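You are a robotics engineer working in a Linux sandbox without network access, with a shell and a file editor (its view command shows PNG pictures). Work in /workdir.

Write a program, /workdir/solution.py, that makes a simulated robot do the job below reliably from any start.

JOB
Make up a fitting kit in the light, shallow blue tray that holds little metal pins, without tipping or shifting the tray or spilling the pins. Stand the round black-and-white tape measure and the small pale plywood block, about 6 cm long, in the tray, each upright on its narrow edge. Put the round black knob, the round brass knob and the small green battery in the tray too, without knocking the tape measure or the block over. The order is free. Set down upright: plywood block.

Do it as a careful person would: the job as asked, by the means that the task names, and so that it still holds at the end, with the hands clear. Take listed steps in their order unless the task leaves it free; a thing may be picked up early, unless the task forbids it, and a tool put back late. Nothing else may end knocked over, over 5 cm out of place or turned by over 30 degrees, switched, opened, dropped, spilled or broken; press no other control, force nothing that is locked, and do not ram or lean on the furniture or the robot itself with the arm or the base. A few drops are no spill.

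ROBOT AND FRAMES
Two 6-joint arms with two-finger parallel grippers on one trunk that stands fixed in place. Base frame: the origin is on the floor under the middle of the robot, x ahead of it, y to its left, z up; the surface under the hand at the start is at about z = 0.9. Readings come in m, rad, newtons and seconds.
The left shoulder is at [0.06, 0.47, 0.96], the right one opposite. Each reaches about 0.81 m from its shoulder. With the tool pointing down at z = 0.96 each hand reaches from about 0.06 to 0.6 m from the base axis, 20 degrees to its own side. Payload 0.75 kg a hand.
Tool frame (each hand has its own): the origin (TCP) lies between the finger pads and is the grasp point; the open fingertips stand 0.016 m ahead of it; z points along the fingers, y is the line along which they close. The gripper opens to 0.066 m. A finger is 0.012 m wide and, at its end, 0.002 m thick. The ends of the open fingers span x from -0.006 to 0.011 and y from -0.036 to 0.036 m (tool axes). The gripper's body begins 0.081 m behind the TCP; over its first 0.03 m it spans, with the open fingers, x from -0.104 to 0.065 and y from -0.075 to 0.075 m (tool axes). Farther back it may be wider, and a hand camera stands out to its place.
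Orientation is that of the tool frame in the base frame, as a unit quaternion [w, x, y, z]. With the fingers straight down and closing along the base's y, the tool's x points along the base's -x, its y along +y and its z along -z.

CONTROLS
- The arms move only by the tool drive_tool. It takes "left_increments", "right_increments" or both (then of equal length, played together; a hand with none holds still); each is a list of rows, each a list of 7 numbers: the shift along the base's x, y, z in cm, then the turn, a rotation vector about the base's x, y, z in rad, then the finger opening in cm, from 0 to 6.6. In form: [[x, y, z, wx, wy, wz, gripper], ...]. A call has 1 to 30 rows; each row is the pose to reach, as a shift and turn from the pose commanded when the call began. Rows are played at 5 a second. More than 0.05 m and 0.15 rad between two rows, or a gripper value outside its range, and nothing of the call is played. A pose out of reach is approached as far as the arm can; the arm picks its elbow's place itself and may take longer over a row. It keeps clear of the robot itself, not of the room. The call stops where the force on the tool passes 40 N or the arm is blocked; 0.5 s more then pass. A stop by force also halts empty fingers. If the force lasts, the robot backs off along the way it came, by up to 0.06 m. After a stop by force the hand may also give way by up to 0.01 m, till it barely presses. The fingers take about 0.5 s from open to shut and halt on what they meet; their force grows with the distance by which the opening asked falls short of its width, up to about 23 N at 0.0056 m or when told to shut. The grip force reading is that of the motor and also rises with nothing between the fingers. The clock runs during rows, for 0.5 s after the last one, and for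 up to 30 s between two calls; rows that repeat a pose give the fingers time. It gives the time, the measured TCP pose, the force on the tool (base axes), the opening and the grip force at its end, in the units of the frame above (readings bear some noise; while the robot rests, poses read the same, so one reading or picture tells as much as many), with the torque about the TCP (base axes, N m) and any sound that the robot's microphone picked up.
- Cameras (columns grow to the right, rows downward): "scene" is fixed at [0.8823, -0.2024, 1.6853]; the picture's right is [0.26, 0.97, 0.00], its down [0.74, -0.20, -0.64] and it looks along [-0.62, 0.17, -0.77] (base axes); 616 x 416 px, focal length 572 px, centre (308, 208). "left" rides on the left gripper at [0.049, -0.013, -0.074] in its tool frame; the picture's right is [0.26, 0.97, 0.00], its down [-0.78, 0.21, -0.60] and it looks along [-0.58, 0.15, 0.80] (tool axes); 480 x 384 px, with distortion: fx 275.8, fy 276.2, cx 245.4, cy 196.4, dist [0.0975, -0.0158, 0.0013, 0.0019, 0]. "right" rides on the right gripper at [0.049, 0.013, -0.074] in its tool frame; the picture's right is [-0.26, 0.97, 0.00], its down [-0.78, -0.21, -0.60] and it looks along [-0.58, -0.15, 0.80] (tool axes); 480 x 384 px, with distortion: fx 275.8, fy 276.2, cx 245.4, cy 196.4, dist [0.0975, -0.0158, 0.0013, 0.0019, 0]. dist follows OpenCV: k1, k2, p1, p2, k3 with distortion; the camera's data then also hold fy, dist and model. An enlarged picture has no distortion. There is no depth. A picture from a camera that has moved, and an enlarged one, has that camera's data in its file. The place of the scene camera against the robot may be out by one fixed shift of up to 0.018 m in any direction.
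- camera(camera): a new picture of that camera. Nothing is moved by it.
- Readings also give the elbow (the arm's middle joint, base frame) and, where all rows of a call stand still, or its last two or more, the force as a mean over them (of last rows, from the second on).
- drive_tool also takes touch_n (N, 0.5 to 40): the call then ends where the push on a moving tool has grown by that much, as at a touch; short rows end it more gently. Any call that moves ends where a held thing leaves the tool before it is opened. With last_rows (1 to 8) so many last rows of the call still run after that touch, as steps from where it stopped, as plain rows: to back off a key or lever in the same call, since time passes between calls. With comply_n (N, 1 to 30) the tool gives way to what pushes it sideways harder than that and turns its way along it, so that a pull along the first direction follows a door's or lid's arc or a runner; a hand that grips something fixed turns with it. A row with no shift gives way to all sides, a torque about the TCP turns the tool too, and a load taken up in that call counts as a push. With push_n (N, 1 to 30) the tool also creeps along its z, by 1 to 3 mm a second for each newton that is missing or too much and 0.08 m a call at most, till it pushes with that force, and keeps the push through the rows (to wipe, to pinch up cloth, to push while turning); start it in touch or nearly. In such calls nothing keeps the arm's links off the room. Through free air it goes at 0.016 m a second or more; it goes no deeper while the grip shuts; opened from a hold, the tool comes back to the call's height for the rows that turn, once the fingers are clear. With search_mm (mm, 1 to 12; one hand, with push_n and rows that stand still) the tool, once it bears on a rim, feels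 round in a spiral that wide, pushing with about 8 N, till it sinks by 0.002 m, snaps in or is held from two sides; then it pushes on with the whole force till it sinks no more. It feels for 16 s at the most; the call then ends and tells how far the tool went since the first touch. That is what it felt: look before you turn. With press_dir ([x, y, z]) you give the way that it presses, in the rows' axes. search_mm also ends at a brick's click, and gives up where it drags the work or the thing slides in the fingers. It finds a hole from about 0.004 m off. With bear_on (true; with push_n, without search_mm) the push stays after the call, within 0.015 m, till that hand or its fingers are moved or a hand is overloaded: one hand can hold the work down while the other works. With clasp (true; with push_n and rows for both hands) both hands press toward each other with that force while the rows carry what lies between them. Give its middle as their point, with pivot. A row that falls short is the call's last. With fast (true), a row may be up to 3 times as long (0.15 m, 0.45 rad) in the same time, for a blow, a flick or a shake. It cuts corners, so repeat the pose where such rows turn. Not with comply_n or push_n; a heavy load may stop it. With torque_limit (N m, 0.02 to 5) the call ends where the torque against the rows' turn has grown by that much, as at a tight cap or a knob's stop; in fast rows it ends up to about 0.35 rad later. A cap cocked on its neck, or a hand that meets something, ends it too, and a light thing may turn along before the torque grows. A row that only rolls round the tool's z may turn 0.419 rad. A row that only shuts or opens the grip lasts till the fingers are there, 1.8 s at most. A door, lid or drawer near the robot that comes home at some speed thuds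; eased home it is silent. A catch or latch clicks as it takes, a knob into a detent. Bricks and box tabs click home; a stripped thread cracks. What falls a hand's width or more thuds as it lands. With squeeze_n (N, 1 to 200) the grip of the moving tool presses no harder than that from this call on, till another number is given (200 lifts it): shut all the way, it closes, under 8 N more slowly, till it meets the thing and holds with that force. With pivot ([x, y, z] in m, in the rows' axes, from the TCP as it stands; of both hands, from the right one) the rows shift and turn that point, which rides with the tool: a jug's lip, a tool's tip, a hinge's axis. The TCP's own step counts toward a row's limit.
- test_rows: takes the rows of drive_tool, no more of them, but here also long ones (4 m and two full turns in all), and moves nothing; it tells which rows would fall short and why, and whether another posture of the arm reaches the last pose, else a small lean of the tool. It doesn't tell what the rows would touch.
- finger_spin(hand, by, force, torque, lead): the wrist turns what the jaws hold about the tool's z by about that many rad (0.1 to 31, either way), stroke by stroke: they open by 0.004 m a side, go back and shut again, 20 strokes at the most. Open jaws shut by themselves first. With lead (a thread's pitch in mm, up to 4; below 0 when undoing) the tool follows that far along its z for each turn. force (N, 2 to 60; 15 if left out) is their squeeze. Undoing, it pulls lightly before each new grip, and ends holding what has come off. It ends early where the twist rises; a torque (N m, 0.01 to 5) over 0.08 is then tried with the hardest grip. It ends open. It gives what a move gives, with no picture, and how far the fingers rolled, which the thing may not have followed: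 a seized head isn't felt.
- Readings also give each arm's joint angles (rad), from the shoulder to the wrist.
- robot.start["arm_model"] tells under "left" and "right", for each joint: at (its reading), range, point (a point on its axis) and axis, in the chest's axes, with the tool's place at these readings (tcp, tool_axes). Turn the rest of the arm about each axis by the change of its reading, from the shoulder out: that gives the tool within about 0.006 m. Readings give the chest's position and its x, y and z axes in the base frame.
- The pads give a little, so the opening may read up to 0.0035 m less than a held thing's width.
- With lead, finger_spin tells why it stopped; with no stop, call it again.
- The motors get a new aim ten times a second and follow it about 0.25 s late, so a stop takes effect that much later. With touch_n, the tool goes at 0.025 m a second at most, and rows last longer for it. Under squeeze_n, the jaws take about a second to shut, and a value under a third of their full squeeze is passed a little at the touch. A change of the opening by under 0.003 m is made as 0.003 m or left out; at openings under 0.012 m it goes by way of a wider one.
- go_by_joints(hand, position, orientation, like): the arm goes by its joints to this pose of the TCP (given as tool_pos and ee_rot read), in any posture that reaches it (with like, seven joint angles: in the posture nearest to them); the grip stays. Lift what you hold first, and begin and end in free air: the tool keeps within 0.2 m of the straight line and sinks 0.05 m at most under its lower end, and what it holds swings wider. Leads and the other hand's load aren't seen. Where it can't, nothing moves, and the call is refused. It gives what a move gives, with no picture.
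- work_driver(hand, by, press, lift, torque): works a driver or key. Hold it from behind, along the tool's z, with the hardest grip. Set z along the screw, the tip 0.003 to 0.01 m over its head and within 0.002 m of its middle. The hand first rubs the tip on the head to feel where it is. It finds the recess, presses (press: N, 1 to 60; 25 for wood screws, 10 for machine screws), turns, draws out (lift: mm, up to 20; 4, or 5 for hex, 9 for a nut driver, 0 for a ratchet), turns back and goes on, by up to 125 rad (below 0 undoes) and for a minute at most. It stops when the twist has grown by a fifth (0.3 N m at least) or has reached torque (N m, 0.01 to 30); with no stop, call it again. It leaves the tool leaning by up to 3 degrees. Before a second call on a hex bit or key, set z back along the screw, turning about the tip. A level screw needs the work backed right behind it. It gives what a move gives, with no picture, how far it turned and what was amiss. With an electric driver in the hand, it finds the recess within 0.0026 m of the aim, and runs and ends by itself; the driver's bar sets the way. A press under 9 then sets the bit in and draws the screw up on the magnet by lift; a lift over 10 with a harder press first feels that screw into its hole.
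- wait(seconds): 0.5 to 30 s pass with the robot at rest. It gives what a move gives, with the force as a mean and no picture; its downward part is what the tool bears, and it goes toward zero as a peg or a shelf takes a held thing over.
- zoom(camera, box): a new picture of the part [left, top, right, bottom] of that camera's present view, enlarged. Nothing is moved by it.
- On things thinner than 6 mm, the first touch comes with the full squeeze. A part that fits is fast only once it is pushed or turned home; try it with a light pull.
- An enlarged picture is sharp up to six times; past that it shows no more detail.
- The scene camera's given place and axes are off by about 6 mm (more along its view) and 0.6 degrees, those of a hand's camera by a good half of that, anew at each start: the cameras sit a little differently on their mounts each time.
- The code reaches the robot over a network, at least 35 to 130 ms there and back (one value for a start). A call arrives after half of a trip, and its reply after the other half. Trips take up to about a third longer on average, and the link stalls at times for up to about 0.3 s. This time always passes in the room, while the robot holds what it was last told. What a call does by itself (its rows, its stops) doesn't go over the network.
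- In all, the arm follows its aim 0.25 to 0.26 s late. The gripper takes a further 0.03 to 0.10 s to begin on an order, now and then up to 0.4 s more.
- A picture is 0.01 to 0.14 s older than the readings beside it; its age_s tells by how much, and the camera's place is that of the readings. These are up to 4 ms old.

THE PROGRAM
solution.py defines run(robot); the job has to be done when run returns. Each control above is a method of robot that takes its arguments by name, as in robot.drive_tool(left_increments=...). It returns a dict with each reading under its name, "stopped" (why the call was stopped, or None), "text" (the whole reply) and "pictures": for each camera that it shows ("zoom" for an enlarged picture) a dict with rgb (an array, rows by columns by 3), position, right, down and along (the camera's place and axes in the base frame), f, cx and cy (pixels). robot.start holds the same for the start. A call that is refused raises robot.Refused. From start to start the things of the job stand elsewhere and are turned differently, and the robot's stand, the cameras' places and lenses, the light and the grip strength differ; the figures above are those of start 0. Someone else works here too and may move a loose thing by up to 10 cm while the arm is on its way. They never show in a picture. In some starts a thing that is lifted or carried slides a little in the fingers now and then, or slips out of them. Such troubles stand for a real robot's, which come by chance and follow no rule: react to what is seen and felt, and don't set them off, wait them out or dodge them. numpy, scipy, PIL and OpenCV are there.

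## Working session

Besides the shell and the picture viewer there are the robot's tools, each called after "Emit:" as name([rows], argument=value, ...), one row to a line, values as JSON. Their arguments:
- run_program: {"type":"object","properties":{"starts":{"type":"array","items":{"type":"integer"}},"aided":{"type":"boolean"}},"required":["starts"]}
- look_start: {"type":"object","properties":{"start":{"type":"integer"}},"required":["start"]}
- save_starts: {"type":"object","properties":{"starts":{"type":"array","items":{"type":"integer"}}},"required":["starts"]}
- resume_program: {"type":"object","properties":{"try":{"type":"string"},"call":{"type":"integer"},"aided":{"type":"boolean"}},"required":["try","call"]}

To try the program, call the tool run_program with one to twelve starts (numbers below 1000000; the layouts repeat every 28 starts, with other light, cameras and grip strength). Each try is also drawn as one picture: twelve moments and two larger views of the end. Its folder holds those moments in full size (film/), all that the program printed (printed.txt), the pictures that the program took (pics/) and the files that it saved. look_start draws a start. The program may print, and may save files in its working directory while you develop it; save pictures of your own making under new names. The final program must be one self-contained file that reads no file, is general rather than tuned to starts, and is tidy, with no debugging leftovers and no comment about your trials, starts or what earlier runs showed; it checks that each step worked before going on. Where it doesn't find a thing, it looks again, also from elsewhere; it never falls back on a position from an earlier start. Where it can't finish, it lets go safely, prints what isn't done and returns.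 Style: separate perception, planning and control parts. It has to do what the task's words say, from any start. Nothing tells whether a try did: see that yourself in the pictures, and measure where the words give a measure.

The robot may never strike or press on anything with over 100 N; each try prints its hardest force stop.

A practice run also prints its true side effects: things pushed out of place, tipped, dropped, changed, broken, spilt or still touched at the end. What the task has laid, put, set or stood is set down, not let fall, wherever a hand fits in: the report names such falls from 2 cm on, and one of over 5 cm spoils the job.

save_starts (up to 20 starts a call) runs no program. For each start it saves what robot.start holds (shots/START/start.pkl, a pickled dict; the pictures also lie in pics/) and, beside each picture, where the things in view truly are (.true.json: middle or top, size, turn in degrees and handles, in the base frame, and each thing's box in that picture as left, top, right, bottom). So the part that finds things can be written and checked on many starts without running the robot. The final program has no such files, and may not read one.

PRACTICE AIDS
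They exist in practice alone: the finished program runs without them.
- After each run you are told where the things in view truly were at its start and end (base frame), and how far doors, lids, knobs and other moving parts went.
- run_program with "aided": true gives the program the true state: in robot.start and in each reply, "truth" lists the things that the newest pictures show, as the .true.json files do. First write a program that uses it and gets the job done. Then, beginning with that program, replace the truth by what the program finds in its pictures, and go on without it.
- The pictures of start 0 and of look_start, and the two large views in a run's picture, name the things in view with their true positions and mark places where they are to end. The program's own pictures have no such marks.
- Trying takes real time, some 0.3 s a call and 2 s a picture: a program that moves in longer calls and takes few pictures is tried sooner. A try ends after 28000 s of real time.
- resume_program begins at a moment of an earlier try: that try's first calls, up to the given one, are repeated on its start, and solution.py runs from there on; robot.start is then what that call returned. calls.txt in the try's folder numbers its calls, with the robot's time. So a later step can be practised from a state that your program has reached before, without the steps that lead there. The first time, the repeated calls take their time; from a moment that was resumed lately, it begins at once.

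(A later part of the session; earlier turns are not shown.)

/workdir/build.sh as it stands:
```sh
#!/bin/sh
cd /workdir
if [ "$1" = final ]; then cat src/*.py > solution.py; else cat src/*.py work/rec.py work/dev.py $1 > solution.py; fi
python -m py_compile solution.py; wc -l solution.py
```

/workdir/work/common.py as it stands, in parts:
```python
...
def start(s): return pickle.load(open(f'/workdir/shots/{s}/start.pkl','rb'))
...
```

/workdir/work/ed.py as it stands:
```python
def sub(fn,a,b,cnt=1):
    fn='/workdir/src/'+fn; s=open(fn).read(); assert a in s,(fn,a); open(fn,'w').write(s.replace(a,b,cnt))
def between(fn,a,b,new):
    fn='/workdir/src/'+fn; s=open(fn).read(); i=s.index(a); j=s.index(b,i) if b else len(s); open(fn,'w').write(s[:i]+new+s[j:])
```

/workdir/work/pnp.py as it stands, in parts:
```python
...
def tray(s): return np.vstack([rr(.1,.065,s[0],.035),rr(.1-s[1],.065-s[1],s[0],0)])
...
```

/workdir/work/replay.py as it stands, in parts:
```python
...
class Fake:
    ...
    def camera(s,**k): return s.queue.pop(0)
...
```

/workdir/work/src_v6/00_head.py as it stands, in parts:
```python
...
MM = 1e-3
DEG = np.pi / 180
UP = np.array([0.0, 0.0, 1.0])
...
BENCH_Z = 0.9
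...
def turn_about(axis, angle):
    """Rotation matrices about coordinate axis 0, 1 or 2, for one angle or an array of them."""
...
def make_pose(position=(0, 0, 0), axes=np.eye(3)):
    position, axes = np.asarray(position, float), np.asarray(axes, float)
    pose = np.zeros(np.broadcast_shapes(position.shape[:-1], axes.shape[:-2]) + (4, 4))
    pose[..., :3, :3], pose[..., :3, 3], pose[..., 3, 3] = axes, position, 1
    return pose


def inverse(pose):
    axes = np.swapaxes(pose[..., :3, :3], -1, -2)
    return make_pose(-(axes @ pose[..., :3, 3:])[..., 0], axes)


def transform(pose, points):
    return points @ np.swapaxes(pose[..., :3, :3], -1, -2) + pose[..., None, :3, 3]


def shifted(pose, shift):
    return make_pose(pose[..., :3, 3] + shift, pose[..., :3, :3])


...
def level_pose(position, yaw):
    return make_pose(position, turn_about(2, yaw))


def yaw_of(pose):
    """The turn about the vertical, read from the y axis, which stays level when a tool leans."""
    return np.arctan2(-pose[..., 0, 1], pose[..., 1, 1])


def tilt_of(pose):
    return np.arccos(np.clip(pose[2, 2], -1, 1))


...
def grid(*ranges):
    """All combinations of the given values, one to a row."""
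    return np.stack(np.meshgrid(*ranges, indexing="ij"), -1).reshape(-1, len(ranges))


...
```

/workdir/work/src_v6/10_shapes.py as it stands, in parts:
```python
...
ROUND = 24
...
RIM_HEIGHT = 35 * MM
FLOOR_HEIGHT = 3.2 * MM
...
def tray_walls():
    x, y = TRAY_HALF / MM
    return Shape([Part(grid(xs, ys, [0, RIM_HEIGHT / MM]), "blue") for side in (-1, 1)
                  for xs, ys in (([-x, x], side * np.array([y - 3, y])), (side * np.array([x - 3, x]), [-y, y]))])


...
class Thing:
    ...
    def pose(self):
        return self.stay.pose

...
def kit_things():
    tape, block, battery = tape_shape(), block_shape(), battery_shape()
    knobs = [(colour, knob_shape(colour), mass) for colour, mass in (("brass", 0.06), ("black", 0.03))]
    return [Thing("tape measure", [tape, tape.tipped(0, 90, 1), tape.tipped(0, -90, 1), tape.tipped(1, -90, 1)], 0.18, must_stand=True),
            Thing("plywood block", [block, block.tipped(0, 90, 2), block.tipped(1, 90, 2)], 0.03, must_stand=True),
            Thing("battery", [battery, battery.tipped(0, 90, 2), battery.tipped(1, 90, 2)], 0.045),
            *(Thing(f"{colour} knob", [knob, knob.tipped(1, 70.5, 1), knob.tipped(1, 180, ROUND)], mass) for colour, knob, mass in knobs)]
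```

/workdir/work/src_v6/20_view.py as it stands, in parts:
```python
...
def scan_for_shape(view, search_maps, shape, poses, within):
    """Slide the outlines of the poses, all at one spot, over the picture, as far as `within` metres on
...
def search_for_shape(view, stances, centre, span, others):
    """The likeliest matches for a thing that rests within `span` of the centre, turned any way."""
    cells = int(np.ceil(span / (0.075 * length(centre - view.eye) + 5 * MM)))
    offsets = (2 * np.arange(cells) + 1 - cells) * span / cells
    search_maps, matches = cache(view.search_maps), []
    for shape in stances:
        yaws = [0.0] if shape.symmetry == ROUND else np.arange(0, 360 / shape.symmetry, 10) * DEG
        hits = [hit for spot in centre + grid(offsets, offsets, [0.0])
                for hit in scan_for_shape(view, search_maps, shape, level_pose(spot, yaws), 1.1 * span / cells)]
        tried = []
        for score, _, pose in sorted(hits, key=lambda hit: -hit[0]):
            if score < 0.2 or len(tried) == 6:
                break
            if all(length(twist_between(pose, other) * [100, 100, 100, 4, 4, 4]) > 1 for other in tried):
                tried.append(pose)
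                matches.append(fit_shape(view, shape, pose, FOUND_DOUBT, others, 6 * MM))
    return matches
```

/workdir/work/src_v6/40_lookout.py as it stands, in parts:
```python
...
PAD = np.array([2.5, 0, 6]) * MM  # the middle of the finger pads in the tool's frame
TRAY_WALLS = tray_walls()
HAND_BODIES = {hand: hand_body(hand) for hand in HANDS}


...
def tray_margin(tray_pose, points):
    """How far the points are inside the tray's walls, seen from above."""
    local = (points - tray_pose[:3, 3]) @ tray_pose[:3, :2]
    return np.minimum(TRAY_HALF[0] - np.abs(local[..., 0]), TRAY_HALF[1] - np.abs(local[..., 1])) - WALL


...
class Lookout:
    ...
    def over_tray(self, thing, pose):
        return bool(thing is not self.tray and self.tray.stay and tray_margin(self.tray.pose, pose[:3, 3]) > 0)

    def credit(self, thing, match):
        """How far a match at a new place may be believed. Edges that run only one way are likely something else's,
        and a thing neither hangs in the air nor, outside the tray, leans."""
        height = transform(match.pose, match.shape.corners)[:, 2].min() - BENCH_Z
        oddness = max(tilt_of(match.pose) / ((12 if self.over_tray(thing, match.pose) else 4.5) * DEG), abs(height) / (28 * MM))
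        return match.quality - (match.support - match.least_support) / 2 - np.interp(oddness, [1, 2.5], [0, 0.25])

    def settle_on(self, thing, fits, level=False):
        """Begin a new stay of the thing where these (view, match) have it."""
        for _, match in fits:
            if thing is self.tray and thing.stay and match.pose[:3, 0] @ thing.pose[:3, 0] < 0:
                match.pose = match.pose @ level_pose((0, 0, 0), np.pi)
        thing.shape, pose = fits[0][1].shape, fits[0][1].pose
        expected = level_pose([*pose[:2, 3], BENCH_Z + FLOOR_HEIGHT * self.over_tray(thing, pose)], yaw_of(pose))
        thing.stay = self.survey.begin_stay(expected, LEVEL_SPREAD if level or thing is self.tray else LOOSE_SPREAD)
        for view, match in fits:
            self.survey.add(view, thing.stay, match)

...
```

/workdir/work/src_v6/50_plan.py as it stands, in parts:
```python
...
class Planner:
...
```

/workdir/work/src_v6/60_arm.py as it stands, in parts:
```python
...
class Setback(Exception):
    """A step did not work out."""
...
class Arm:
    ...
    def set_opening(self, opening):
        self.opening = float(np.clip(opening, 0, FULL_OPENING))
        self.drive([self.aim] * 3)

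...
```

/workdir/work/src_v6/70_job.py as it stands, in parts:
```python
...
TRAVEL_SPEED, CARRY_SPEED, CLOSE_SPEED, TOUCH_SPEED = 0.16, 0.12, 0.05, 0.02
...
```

```bash
cd /workdir; sed -n 52,200p src/10_shapes.py
```

```text
    def __init__(self, parts, hold_mm=(0, 0, 0), symmetry=2, upright=np.eye(4)):
        self.parts = parts
        self.colour = parts[0].colour
        self.hold = np.array(hold_mm) * MM  # where the pads belong
        self.symmetry = symmetry  # at how many turns about the vertical it looks the same
        self.like_turns = level_pose((0, 0, 0), np.arange(symmetry) * 2 * np.pi / symmetry)
        self.upright = upright  # the frame of its upright stance within this one
        self.corners = np.vstack([part.corners for part in parts])
        self.low, self.high = self.corners.min(0), self.corners.max(0)
        self.middle = (self.low + self.high) / 2
        self.radius = length(self.corners - self.middle).max()

    def tipped(self, axis, degrees, symmetry):
        axes = turn_about(axis, degrees * DEG)
        corners = self.corners @ axes.T
        pose = make_pose(-corners.min(0) - np.ptp(corners, axis=0) * [0.5, 0.5, 0], axes)
        return Shape([part.moved(pose) for part in self.parts], transform(pose, self.hold[None])[0] / MM, symmetry, pose)

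    def flat_distance(self, points):
        """How far points (in its frame) are outside the shape as seen from above; inside it is negative."""
        rounding = self.high[0] if self.symmetry == ROUND else 1 * MM
        x, y = (np.abs(points[..., axis]) - (self.high[axis] - rounding) for axis in (0, 1))
        return np.sqrt(np.maximum(x, 0) ** 2 + np.maximum(y, 0) ** 2) + np.minimum(np.maximum(x, y), 0) - rounding

    def ground_plan(self, below=np.inf):
        """Points on the ground that cover what there is of the shape under the given height."""
        corners = self.corners[self.corners[:, 2] < below]
        low, high = corners.min(0), corners.max(0)
        points = grid(*(np.linspace(low[axis], high[axis], 2 + int((high - low)[axis] / (9 * MM))) for axis in (0, 1)), [0.0])
        if self.symmetry == ROUND:
            points *= np.abs(points).max(1, keepdims=True) / np.maximum(length(points)[:, None], 1e-9)
        return points

    def entry(self, eye, points, grow=0.0):
        result = np.full(len(points), np.inf)
        rays = (points - eye) / length(points - eye)[:, None]
        near = length(np.cross(rays, self.middle - eye)) < self.radius + 2 * abs(grow)
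        if near.any():
            result[near] = np.min([part.entry(eye, points[near], grow) for part in self.parts], axis=0)
        return result

    def patches(self, eye):
        """Points within the main part that no part of another colour hides from the eye."""
        main = self.parts[0]
        middle = main.corners.mean(0)
        points = np.vstack([middle + (main.corners - middle) * scale for scale in (0.5, 0.7, 0.88)])
        for part in self.parts[1:]:
            if part.colour != main.colour:
                points = points[part.entry(eye, points) > 1]
        return points

    def outline(self, eye, spacing):
        """Points, tangents and colours along the edges that show from the eye (in the shape's frame)."""
        pieces = []
        for part in self.parts:
            if part.colour is None:
                continue
            starts, ends = part.edges(eye)
            lengths = length(ends - starts)
            marks = np.concatenate([[0], np.cumsum(lengths)])
            along = np.arange(spacing / 2, marks[-1], spacing)
            edge = np.searchsorted(marks, along) - 1
            tangents = (ends - starts)[edge] / lengths[edge, None]
            points = starts[edge] + tangents * (along - marks[edge])[:, None]
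            shows = part.entry(eye, points, -0.05 * MM) > 0.999
            for other in self.parts:
                if other is not part:
                    entry = other.entry(eye, points, -0.2 * MM)
                    shows &= np.isinf(entry) if other.colour in (part.colour, None) else entry > 1
                    if part.colour == "white" and other.colour == "black":
                        shows &= np.isfinite(entry)
            pieces.append((points[shows], tangents[shows], np.full(shows.sum(), part.colour)))
        return [np.concatenate(column) for column in zip(*pieces)]


def rounded_rectangle(half_x, half_y, radius, z, steps=4):
    angles = (np.arange(4)[:, None] + np.linspace(0, 1, steps)).ravel() * np.pi / 2
    quadrants = np.repeat([[1, 1], [-1, 1], [-1, -1], [1, -1]], steps, axis=0)
    flat = quadrants * [half_x - radius, half_y - radius] + radius * np.c_[np.cos(angles), np.sin(angles)]
    return np.c_[flat, np.full(len(flat), z)]


def lathed(profile, steps=24):
    angles = np.arange(steps) * 2 * np.pi / steps
    return np.vstack([np.c_[r * np.cos(angles), r * np.sin(angles), np.full(steps, z)] for r, z in profile])


def bevelled_box(half_x, half_y, radius, profile):
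    return np.vstack([rounded_rectangle(half_x - inset, half_y - inset, radius - inset / 2, z) for inset, z in profile])


def tray_shape():
    return Shape([Part(bevelled_box(100.2, 65.2, 11.3, [(1.7, 0.1), (0.1, 3.1), (0, 33.1), (1.4, 34.2)]), "blue")])


def tray_walls():
    x, y = TRAY_HALF / MM
    return Shape([Part(grid(xs, ys, [0, RIM_HEIGHT / MM]), "blue") for side in (-1, 1)
                  for xs, ys in (([-x, x], side * np.array([y - 3, y])), (side * np.array([x - 3, x]), [-y, y]))])


def block_shape():
    corners = grid([-30, 30], [-9, 9], [0, 50])
    creases = [(a, b) for a in corners for b in corners if (a != b).sum() == 1 and (a <= b).all()]
    return Shape([Part(corners, "wood", creases)], (0, 0, 36))


def battery_shape():
    return Shape([Part(bevelled_box(24, 13, 2.8, [(1.4, 0.2), (0, 1.9), (0, 14.9), (1.4, 16.6)]), "green")], (0, 0, 8.4))


def knob_shape(colour):
    return Shape([Part(lathed([(6, 16), (15.9, 22.3), (16, 28.8), (10, 31), (2, 32)]), colour),
                  Part(lathed([(8, 0), (8, 0.6), (5.5, 7)], 12), colour),
                  Part(lathed([(5.5, 6.5), (5.8, 17)], 12), colour)], (0, 0, 25.5), ROUND)


def tape_shape():
    arc = np.linspace(0, 180, 15) * DEG
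    case = [[x, side * y, z] for inset, y in ((0, 13.2), (1.4, 15.4)) for side in (-1, 1)
            for x, z in [*zip((35.3 - inset) * np.cos(arc) - 0.6, 32.9 + (35.3 - inset) * np.sin(arc)),
                         (36.5 - inset, 2 + inset), (34.5 - inset, inset), (inset - 35.3, 2 + inset), (inset - 33.3, inset)]]
    discs = [lathed([(26.8, side * 12), (26.8, side * 18), (26, side * 18.7)])[:, [0, 2, 1]] + [-2, 0, 35] for side in (-1, 1)]
    button = lathed([(9.5, -3), (9, 2.5), (5, 5)], 10) @ turn_about(1, 36 * DEG).T + [20.5, 0, 61.5]
    return Shape([Part(case, "black"), *(Part(disc, "white") for disc in discs), Part(button, None)], (-1, 0, 44), 1)


def finger_pair(opening):
    """Both fingers, in the tool's frame."""
    blade = np.array([[x, y, 16.25] for x in (-1.5, 8.4) for y in (0, 1.8)] + [[x, y, -45] for x in (-23.1, 20.85) for y in (6, 28.3)])
    knuckle = np.array([[x, y, z] for y in (-3, 24) for x, z in ((17, -21), (28, -30), (32, -45), (30, -80), (-17, -80), (-13, -45))])
    return Shape([Part((corners + [0, opening / 2 / MM, 0]) * [1, side, 1], colour)
                  for side in (-1, 1) for corners, colour in ((blade, "black"), (knuckle, None))])


def hand_body(hand):
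    """The finger rail, the wrist, the hand camera and the housing opposite it, in the tool's frame."""
    camera_y = -14 if hand == "left" else 14
    boxes = [([-35, 35], [-75, 75], [-111, -81]), ([-35, 35], [-35, 35], [-230, -81]),
             ([36, 67], [camera_y - 16, camera_y + 16], [-111, -70]), ([-104, -35], [-25, 25], [-135, -86])]
    return Shape([Part(grid(*box), "black") for box in boxes])


def arm_links(shoulder, elbow, wrist):
    """A generous hull of the upper arm and of the forearm, in the base frame."""
    cube = grid(*[[-32, 32]] * 3)
    return Shape([Part(np.vstack([start / MM + cube, end / MM + cube]), "black") for start, end in ((shoulder, elbow), (elbow, wrist))])
```

```bash
cd /workdir/work; cat ed.py; grep -n "FOUND_DOUBT\|TUMBLED_DOUBT\|RIM_HEIGHT =\|WALL =\|TRAY_HALF =\|search_for_shape" ../src/*.py dev.py *.py | sort -u | cut -c1-200; sed -n 1,133p ../src/30_survey.py | grep -n "def begin_stay" -A60
```

```text
def sub(fn,a,b,cnt=1):
    fn='/workdir/src/'+fn; s=open(fn).read(); assert a in s,(fn,a); open(fn,'w').write(s.replace(a,b,cnt))
def between(fn,a,b,new):
    fn='/workdir/src/'+fn; s=open(fn).read(); i=s.index(a); j=s.index(b,i) if b else len(s); open(fn,'w').write(s[:i]+new+s[j:])
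../src/10_shapes.py:12:TRAY_HALF = np.array([100, 65]) * MM
../src/10_shapes.py:8:WALL = 3.5 * MM
../src/10_shapes.py:9:RIM_HEIGHT = 35 * MM
../src/20_view.py:18:FOUND_DOUBT = np.diag(np.square([8 * MM, 8 * MM, 4 * MM, 2 * DEG, 2 * DEG, 10 * DEG]))
../src/20_view.py:19:TUMBLED_DOUBT = np.diag(np.square([6 * MM, 6 * MM, 5 * MM, 10 * DEG, 10 * DEG, 10 * DEG]))
../src/20_view.py:265:def search_for_shape(view, stances, centre, span, others):
../src/20_view.py:280:                matches.append(fit_shape(view, shape, pose, FOUND_DOUBT, others, 6 * MM))
../src/40_lookout.py:219:        finds = [find for view, centre in places for find in search_for_shape(view, stances, centre, span, others)]
../src/40_lookout.py:227:                best = max(best, self.examine(thing, find, hand_views, FOUND_DOUBT if level else TUMBLED_DOUBT), key=lambda pair: pair[0])
e6.py:31:def search_for_shape''','''
final_v1.py:1008:        finds = [(match, view) for view, centre in places if view for match in search_for_shape(view, stances, centre, span, others)]
final_v1.py:1015:            checked.append((best_fit(view, match.shape, match.pose, FOUND_DOUBT if level else TUMBLED_DOUBT, others), view))
final_v1.py:202:WALL = 3.5 * MM
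final_v1.py:203:RIM_HEIGHT = 35 * MM
final_v1.py:206:TRAY_HALF = np.array([100, 65]) * MM
final_v1.py:433:FOUND_DOUBT = np.diag(np.square([8 * MM, 8 * MM, 4 * MM, 2 * DEG, 2 * DEG, 10 * DEG]))
final_v1.py:434:TUMBLED_DOUBT = np.diag(np.square([6 * MM, 6 * MM, 5 * MM, 10 * DEG, 10 * DEG, 10 * DEG]))
final_v1.py:670:def search_for_shape(view, stances, centre, span, others):
final_v1.py:685:                matches.append(fit_shape(view, shape, pose, FOUND_DOUBT, others, 6 * MM))
final_v2.py:1058:        finds = [find for view, centre in places for find in search_for_shape(view, stances, centre, span, others)]
final_v2.py:1066:                best = max(best, self.examine(thing, find, hand_views, FOUND_DOUBT if level else TUMBLED_DOUBT), key=lambda pair: pair[0])
final_v2.py:202:WALL = 3.5 * MM
final_v2.py:203:RIM_HEIGHT = 35 * MM
final_v2.py:206:TRAY_HALF = np.array([100, 65]) * MM
final_v2.py:443:FOUND_DOUBT = np.diag(np.square([8 * MM, 8 * MM, 4 * MM, 2 * DEG, 2 * DEG, 10 * DEG]))
final_v2.py:444:TUMBLED_DOUBT = np.diag(np.square([6 * MM, 6 * MM, 5 * MM, 10 * DEG, 10 * DEG, 10 * DEG]))
final_v2.py:690:def search_for_shape(view, stances, centre, span, others):
final_v2.py:705:                matches.append(fit_shape(view, shape, pose, FOUND_DOUBT, others, 6 * MM))
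final_v3.py:1058:        finds = [find for view, centre in places for find in search_for_shape(view, stances, centre, span, others)]
final_v3.py:1066:                best = max(best, self.examine(thing, find, hand_views, FOUND_DOUBT if level else TUMBLED_DOUBT), key=lambda pair: pair[0])
final_v3.py:202:WALL = 3.5 * MM
final_v3.py:203:RIM_HEIGHT = 35 * MM
final_v3.py:206:TRAY_HALF = np.array([100, 65]) * MM
final_v3.py:443:FOUND_DOUBT = np.diag(np.square([8 * MM, 8 * MM, 4 * MM, 2 * DEG, 2 * DEG, 10 * DEG]))
final_v3.py:444:TUMBLED_DOUBT = np.diag(np.square([6 * MM, 6 * MM, 5 * MM, 10 * DEG, 10 * DEG, 10 * DEG]))
final_v3.py:690:def search_for_shape(view, stances, centre, span, others):
final_v3.py:705:                matches.append(fit_shape(view, shape, pose, FOUND_DOUBT, others, 6 * MM))
mkds.py:19:                F=[m for m in search_for_shape(v,th.stances,centre,min(.13,300/v.pixels_per_metre(centre)),oc) if m.quality>.4]
mkds.py:23:                    m=best_fit(v,m.shape,m.pose,TUMBLED_DOUBT,oc)
s3.py:12:        for m in search_for_shape(v,th.stances[:1],c,WORK_SPAN,lk.occluders(th)):
103:    def begin_stay(self, pose, spread):
104-        self.stays.append(Stay(pose, pose, np.array(spread)))
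105-        self.covariance = block_diag(self.covariance, np.diag(np.square(spread)))
106-        return self.stays[-1]
107-
108-    def add(self, view, stay, match):
109-        """Take in a match, in place of any that the same picture gave before."""
110-        self.sightings = [old for old in self.sightings if old.source is not view.source or old.stay is not stay]
111-        self.sightings.append(Sighting(view.source, stay, inverse(view.pose) @ match.pose, np.linalg.inv(match_doubt(view, match))))
112-        for attempt in range(8):
113-            if self.improve(trusted=self.sightings[-1] if attempt < 2 else None) < 1e-4 and attempt > 1:
114-                break
115-        view.pose, stay.confirmed = self.camera_pose(view.source), True
116-
117-    def improve(self, trusted):
118-        """One Gauss-Newton step in which sightings that fit badly, but for the trusted one, count less."""
119-        normal = block_diag(self.prior, *(np.diag(stay.spread ** -2.0) for stay in self.stays))
120-        gradient = normal @ np.concatenate([self.errors, *(twist_between(stay.expected, stay.pose) for stay in self.stays)])
121-        for sighting in self.sightings:
122-            misfit = twist_between(sighting.stay.pose, self.camera_pose(sighting.source) @ sighting.in_camera)
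123-            weight = sighting.weight / (1 if sighting is trusted else 1 + (misfit @ sighting.weight @ misfit / 20) ** 1.5)
124-            slopes = self.misfit_slopes(sighting.source, sighting.stay)
125-            used = np.flatnonzero(slopes.any(0))
126-            normal[np.ix_(used, used)] += slopes[:, used].T @ weight @ slopes[:, used]
127-            gradient += slopes.T @ weight @ misfit
128-        self.covariance = np.linalg.inv(normal)
129-        step = -self.covariance @ gradient
130-        self.errors += step[:len(self.errors)]
131-        for stay, twist in zip(self.stays, step[len(self.errors):].reshape(-1, 6)):
132-            stay.pose = twisted(stay.pose, twist)
133-        return np.abs(step).max()
```

```bash
cd /workdir/work; cat > e30.py <<'E'
from ed import *
sub('20_view.py','''def search_for_shape(view, stances, centre, span, others):
    """The likeliest matches for a thing that rests within `span` of the centre, turned any way."""
''','''def attitudes(shape, walls):
    """Poses in which the shape may rest on the origin: level at any turn, or leaning as on walls that run at these turns."""
    axes = turn_about(2, [0.0] if shape.symmetry == ROUND else np.arange(0, 360 / shape.symmetry, 10) * DEG)
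    if shape.high[2] > RIM_HEIGHT + 5 * MM:
        yaws, sides, tilts = grid(walls[:4 // shape.symmetry], [-1, 1], np.arange(24, 55, 10) * DEG).T
        axes = np.vstack([axes, turn_about(2, yaws) @ turn_about(0, sides * tilts)])
    return make_pose(-(axes[:, 2] @ shape.corners.T).min(1, keepdims=True) * UP, axes)


def search_for_shape(view, stances, centre, span, others, walls):
    """The likeliest matches for a thing that rests within `span` of the centre, turned any way."""
''')
sub('20_view.py','''        yaws = [0.0] if shape.symmetry == ROUND else np.arange(0, 360 / shape.symmetry, 10) * DEG
        hits = [hit for spot in centre + grid(offsets, offsets, [0.0])
                for hit in scan_for_shape(view, search_maps, shape, level_pose(spot, yaws), 1.1 * span / cells)]
''','''        hits = [hit for spot in centre + grid(offsets, offsets, [0.0])
                for hit in scan_for_shape(view, search_maps, shape, shifted(attitudes(shape, walls), spot), 1.1 * span / cells)]
''')
sub('40_lookout.py','''TRAY_WALLS = tray_walls()
''','''TRAY_WALLS = tray_walls()
TRAY_RIM = np.vstack([np.linspace(*wall.corners[[1, -1]], 21) for wall in TRAY_WALLS.parts])
''')
between('40_lookout.py','    def credit(self','    def settle_on','''    def leans_on_tray(self, thing, match):
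        if thing is self.tray or not self.tray.stay or tilt_of(match.pose) < 17 * DEG:
            return False
        rim = transform(inverse(match.pose) @ self.tray.pose, TRAY_RIM)
        return abs(np.maximum(match.shape.low - rim, rim - match.shape.high).max(1).min()) < 6 * MM

    def credit(self, thing, match):
        """How far a match at a new place may be believed. Edges that run only one way are likely something else's,
        and a thing neither hangs in the air nor leans without a support."""
        height = transform(match.pose, match.shape.corners)[:, 2].min() - BENCH_Z
        usual_tilt = 60 if self.leans_on_tray(thing, match) else 12 if self.over_tray(thing, match.pose) else 4.5
        oddness = max(tilt_of(match.pose) / (usual_tilt * DEG), abs(height) / (28 * MM))
        return match.quality - (match.support - match.least_support) / 2 - np.interp(oddness, [1, 2.5], [0, 0.25])

''')
sub('40_lookout.py','''        expected = level_pose([*pose[:2, 3], BENCH_Z + FLOOR_HEIGHT * self.over_tray(thing, pose)], yaw_of(pose))
''','''        axes = pose[:3, :3] if self.leans_on_tray(thing, fits[0][1]) else turn_about(2, yaw_of(pose))
        ground = BENCH_Z + FLOOR_HEIGHT * self.over_tray(thing, pose)
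        expected = make_pose([*pose[:2, 3], ground - min((thing.shape.corners @ axes[2]).min(), 0)], axes)
''')
sub('40_lookout.py','''        finds = [find for view, centre in places for find in search_for_shape(view, stances, centre, span, others)]
''','''        walls = yaw_of(self.tray.pose) + np.arange(4) * np.pi / 2 if self.tray.stay and not level else []
        finds = [find for view, centre in places for find in search_for_shape(view, stances, centre, span, others, walls)]
''')
E
python e30.py; sed -n 15,50p ../src/10_shapes.py; cat dev.py rec.py | head -90; ls *.py | tr '\n' ' '
```

```text
class Part:
    """A convex piece of a shape, of one colour."""

    def __init__(self, corners_mm, colour, creases_mm=None):
        self.corners = np.asarray(corners_mm, float) * MM
        self.planes = np.unique(ConvexHull(self.corners).equations.round(6), axis=0)
        self.colour = colour
        self.creases = None if creases_mm is None else np.asarray(creases_mm, float) * MM

    def moved(self, pose):
        creases = None if self.creases is None else transform(pose, self.creases) / MM
        return Part(transform(pose, self.corners) / MM, self.colour, creases)

    def entry(self, eye, points, grow=0.0):
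        """Where the rays from the eye enter the part: 1 is at their points, infinity a miss."""
        height = self.planes[:, :3] @ eye + self.planes[:, 3] - grow
        slope = (points - eye) @ self.planes[:, :3].T
        crossing = -height / np.where(np.abs(slope) < 1e-12, 1e-12, slope)
        enter = np.where(slope <= -1e-12, crossing, 0).max(1)
        leave = np.where(slope > -1e-12, crossing, np.inf).min(1)
        return np.where(enter < leave, enter, np.inf)

    def edges(self, eye):
        """Start and end of the edges to look for: the creases, or else the silhouette, clockwise."""
        if self.creases is not None:
            return self.creases[:, 0], self.creases[:, 1]
        ahead = -self.planes[np.argmax(self.planes[:, :3] @ eye + self.planes[:, 3]), :3]
        right = np.cross(ahead, np.eye(3)[np.argmin(np.abs(ahead))])
        seen = (self.corners - eye) @ np.array([right, np.cross(ahead, right), ahead]).T
        flat = (seen[:, :2] / np.maximum(seen[:, 2:], 1e-4)).astype(np.float32)
        ring = self.corners[cv2.convexHull(flat, returnPoints=False)[:, 0]]
        return ring, np.roll(ring, -1, axis=0)


class Shape:
    """A rigid thing made of convex parts, in one of the stances in which it can rest."""

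# ---- dev hooks ----
_run=run
def run(robot):
    r=_Rec(robot); t0=_tm.time(); c0=_tm.process_time()
    def wrap(cls,name,before=None,after=None):
        f=getattr(cls,name); f=getattr(f,'_orig',f)
        def g(self,*a,**k):
            if before: before(self,*a,**k)
            o=f(self,*a,**k)
            if after: after(o,self,*a,**k)
            return o
        g._orig=f; setattr(cls,name,g)
    est=lambda lk:{t.name:(t.stances.index(t.shape),t.pose.copy(),t.stay.confirmed) for t in [lk.tray]+lk.things if t.stay}
    wrap(Lookout,'track_all',after=lambda o,s,h=None:r.note('track',hand=h,est=est(s),errors=s.survey.errors.copy(),mounts=dict(s.survey.mounts),moved=[t.name for t in o]))
    wrap(Lookout,'confirm',after=lambda o,s,t,v,**k:r.note('confirm',name=t.name,cam=v and v.source[0],ok=o))
    wrap(Lookout,'search',after=lambda o,s,t,*a,**k:r.note('search',name=t.name,ok=o,est=est(s).get(t.name)))
    wrap(Lookout,'track_load',before=lambda s,a:r.note('load0',load=a.load_pose),after=lambda o,s,a:r.note('load',name=a.load.name,tool=a.pose,load=a.load_pose,width=a.width))
    wrap(Job,'carry_out',before=lambda s,t:r.note('transfer',name=t.thing.name,hand=t.grip.hand,grip=t.grip.pose,source=t.source,target=t.target,into=t.into_tray,pins=np.uint8(s.lookout.pins.distances/MM),layout=[(k.thing.name,k.pose,k.cost) for k in s.planner.layout]))
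    wrap(Job,'release',before=lambda s,a:r.note('release',name=a.load.name,tool=a.pose,load=a.load_pose,width=a.width))
    wrap(Arm,'follow',after=lambda o,s,poses,speed,learn=True:r.note('move',hand=s.hand,err=twist_between(poses[-1],s.pose),speed=speed,learn=learn,trim=s.trim.copy(),pose=s.pose))
    wrap(Arm,'set_opening',after=lambda o,s,w:r.note('open',hand=s.hand,to=w,width=s.width))
    try: _run(r)
    except Exception:
        import traceback; print(traceback.format_exc()[-1500:])
    r.camera(camera='scene'); print('real',round(_tm.time()-t0),'cpu',round(_tm.process_time()-c0))

# ---- dev recorder ----
import pickle as _pk, time as _tm
class _Rec:
    def __init__(s, r):
        s._r=r; s.start=r.start; s.Refused=r.Refused; s._f=open('log.pkl','wb'); s._n=0
        s._put('start',{},r.start)
    def _put(s,n,k,o):
        o=dict(o)
        if 'pictures' in o:
            import cv2
            P={}
            for c,p in dict(o['pictures']).items():
                p=dict(p); p['png']=cv2.imencode('.png',p.pop('rgb'))[1]; P[c]=p
            o['pictures']=P
        _pk.dump((n,k,o),s._f); s._f.flush(); s._n+=1
    def note(s,tag,**k): s._put('note',dict(tag=tag,**k),{})
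    def __getattr__(s,n):
        f=getattr(s._r,n)
        def g(**k):
            t=_tm.time(); o=f(**k); s._put(n,dict(k,_real=_tm.time()-t),o); return o
        return g
ana.py arm0.py carve.py common.py crowd.py ctl.py d1.py d2.py d3.py d4.py dev.py ds.py e1.py e2.py e3.py e30.py e4.py e5.py e6.py e7.py e8.py e9.py ed.py err1.py err2.py err3.py err4.py err5.py ex1.py ex2.py ex3.py ex4.py f1.py f2.py f3.py final_v1.py final_v2.py final_v3.py fingerfit.py grips.py kin.py lagfit.py lib.py loads.py mkds.py mkviews.py pics.py plantest.py pm.py pnp.py pt2.py pt3.py pt4.py pt5.py q1.py q2.py q3.py q4.py q5.py q6.py q7.py q8.py q9.py rec.py replay.py s1.py s2.py s3.py s4.py sag.py shapefit.py shapefit2.py shapefit3.py sheet.py slides.py summ.py t1.py t2.py t3.py topple.py unused.py v1.py v2.py world.py 
```

```bash
cd /workdir/work; cat > drop.py <<'E'

_run2=run
def run(robot):
    c=[t['centre'] for t in robot.start['truth'] if t['name']=='hardware tray' and 'centre' in t][0]
    natural=abs(c[0]-.544)+abs(c[1]+.032)<.002
    nt=getattr(Planner.next_transfer,'_o',Planner.next_transfer); fo=getattr(Arm.follow,'_orig',Arm.follow); fo=getattr(fo,'_o',fo)
    rng=np.random.default_rng(int(robot.start['pictures']['scene']['rgb'].sum())); state={'left':0 if natural else 1}
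    def nt2(self,things,placed):
        state['lk']=self.lookout
        return nt(self,things if natural else [t for t in things if t.name=='plywood block'],placed)
    def fo2(self,poses,speed,learn=True):
        if state['left'] and self.load and speed==CARRY_SPEED:
            m=tray_margin(state['lk'].tray.pose,(np.array(poses)@self.load_pose)[:,:3,3]); d=rng.uniform(-22,14)*MM
            if m[-1]>d and m[0]<d:
                state['left']-=1; fo(self,poses[:np.argmax(m>d)+1],speed,learn); print('dropping at',round(d*1e3))
                self.set_opening(.06); self.set_opening(0)
                raise Setback('dropped')
        return fo(self,poses,speed,learn)
    nt2._o=nt; Planner.next_transfer=nt2; fo2._o=fo; Arm.follow=fo2
    _run2(robot)
    for t in robot.camera(camera='scene')['truth']:
        if t['name']=='plywood sample' and 'centre' in t: print('end tilt',t.get('tilt'))
E
python - <<'E'
from lib import *
for t in kit_things():
    print(t.name,[(len(attitudes(s,[])),len(attitudes(s,np.arange(4)*1.57))) for s in t.stances])
s=kit_things()[1].stances[0]; A=attitudes(s,np.arange(4)*1.57); print(transform(A,s.corners)[:,:,2].min(1).round(4)[-5:], TRAY_RIM[[0,20,21,41,42,62]]*1e3)
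E
cd ..; ./build.sh work/drop.py
```

```text
tape measure [(36, 68), (36, 36), (36, 36), (36, 68)]
plywood block [(18, 34), (18, 18), (18, 34)]
battery [(18, 18), (18, 18), (18, 34)]
brass knob [(1, 1), (36, 36), (1, 1)]
black knob [(1, 1), (36, 36), (1, 1)]
[0. 0. 0. 0. 0.] [[-100.  -62.   35.]
 [ 100.  -65.   35.]
 [ -97.  -65.   35.]
 [-100.   65.   35.]
 [-100.   62.   35.]
 [ 100.   65.   35.]]
2026 solution.py
```

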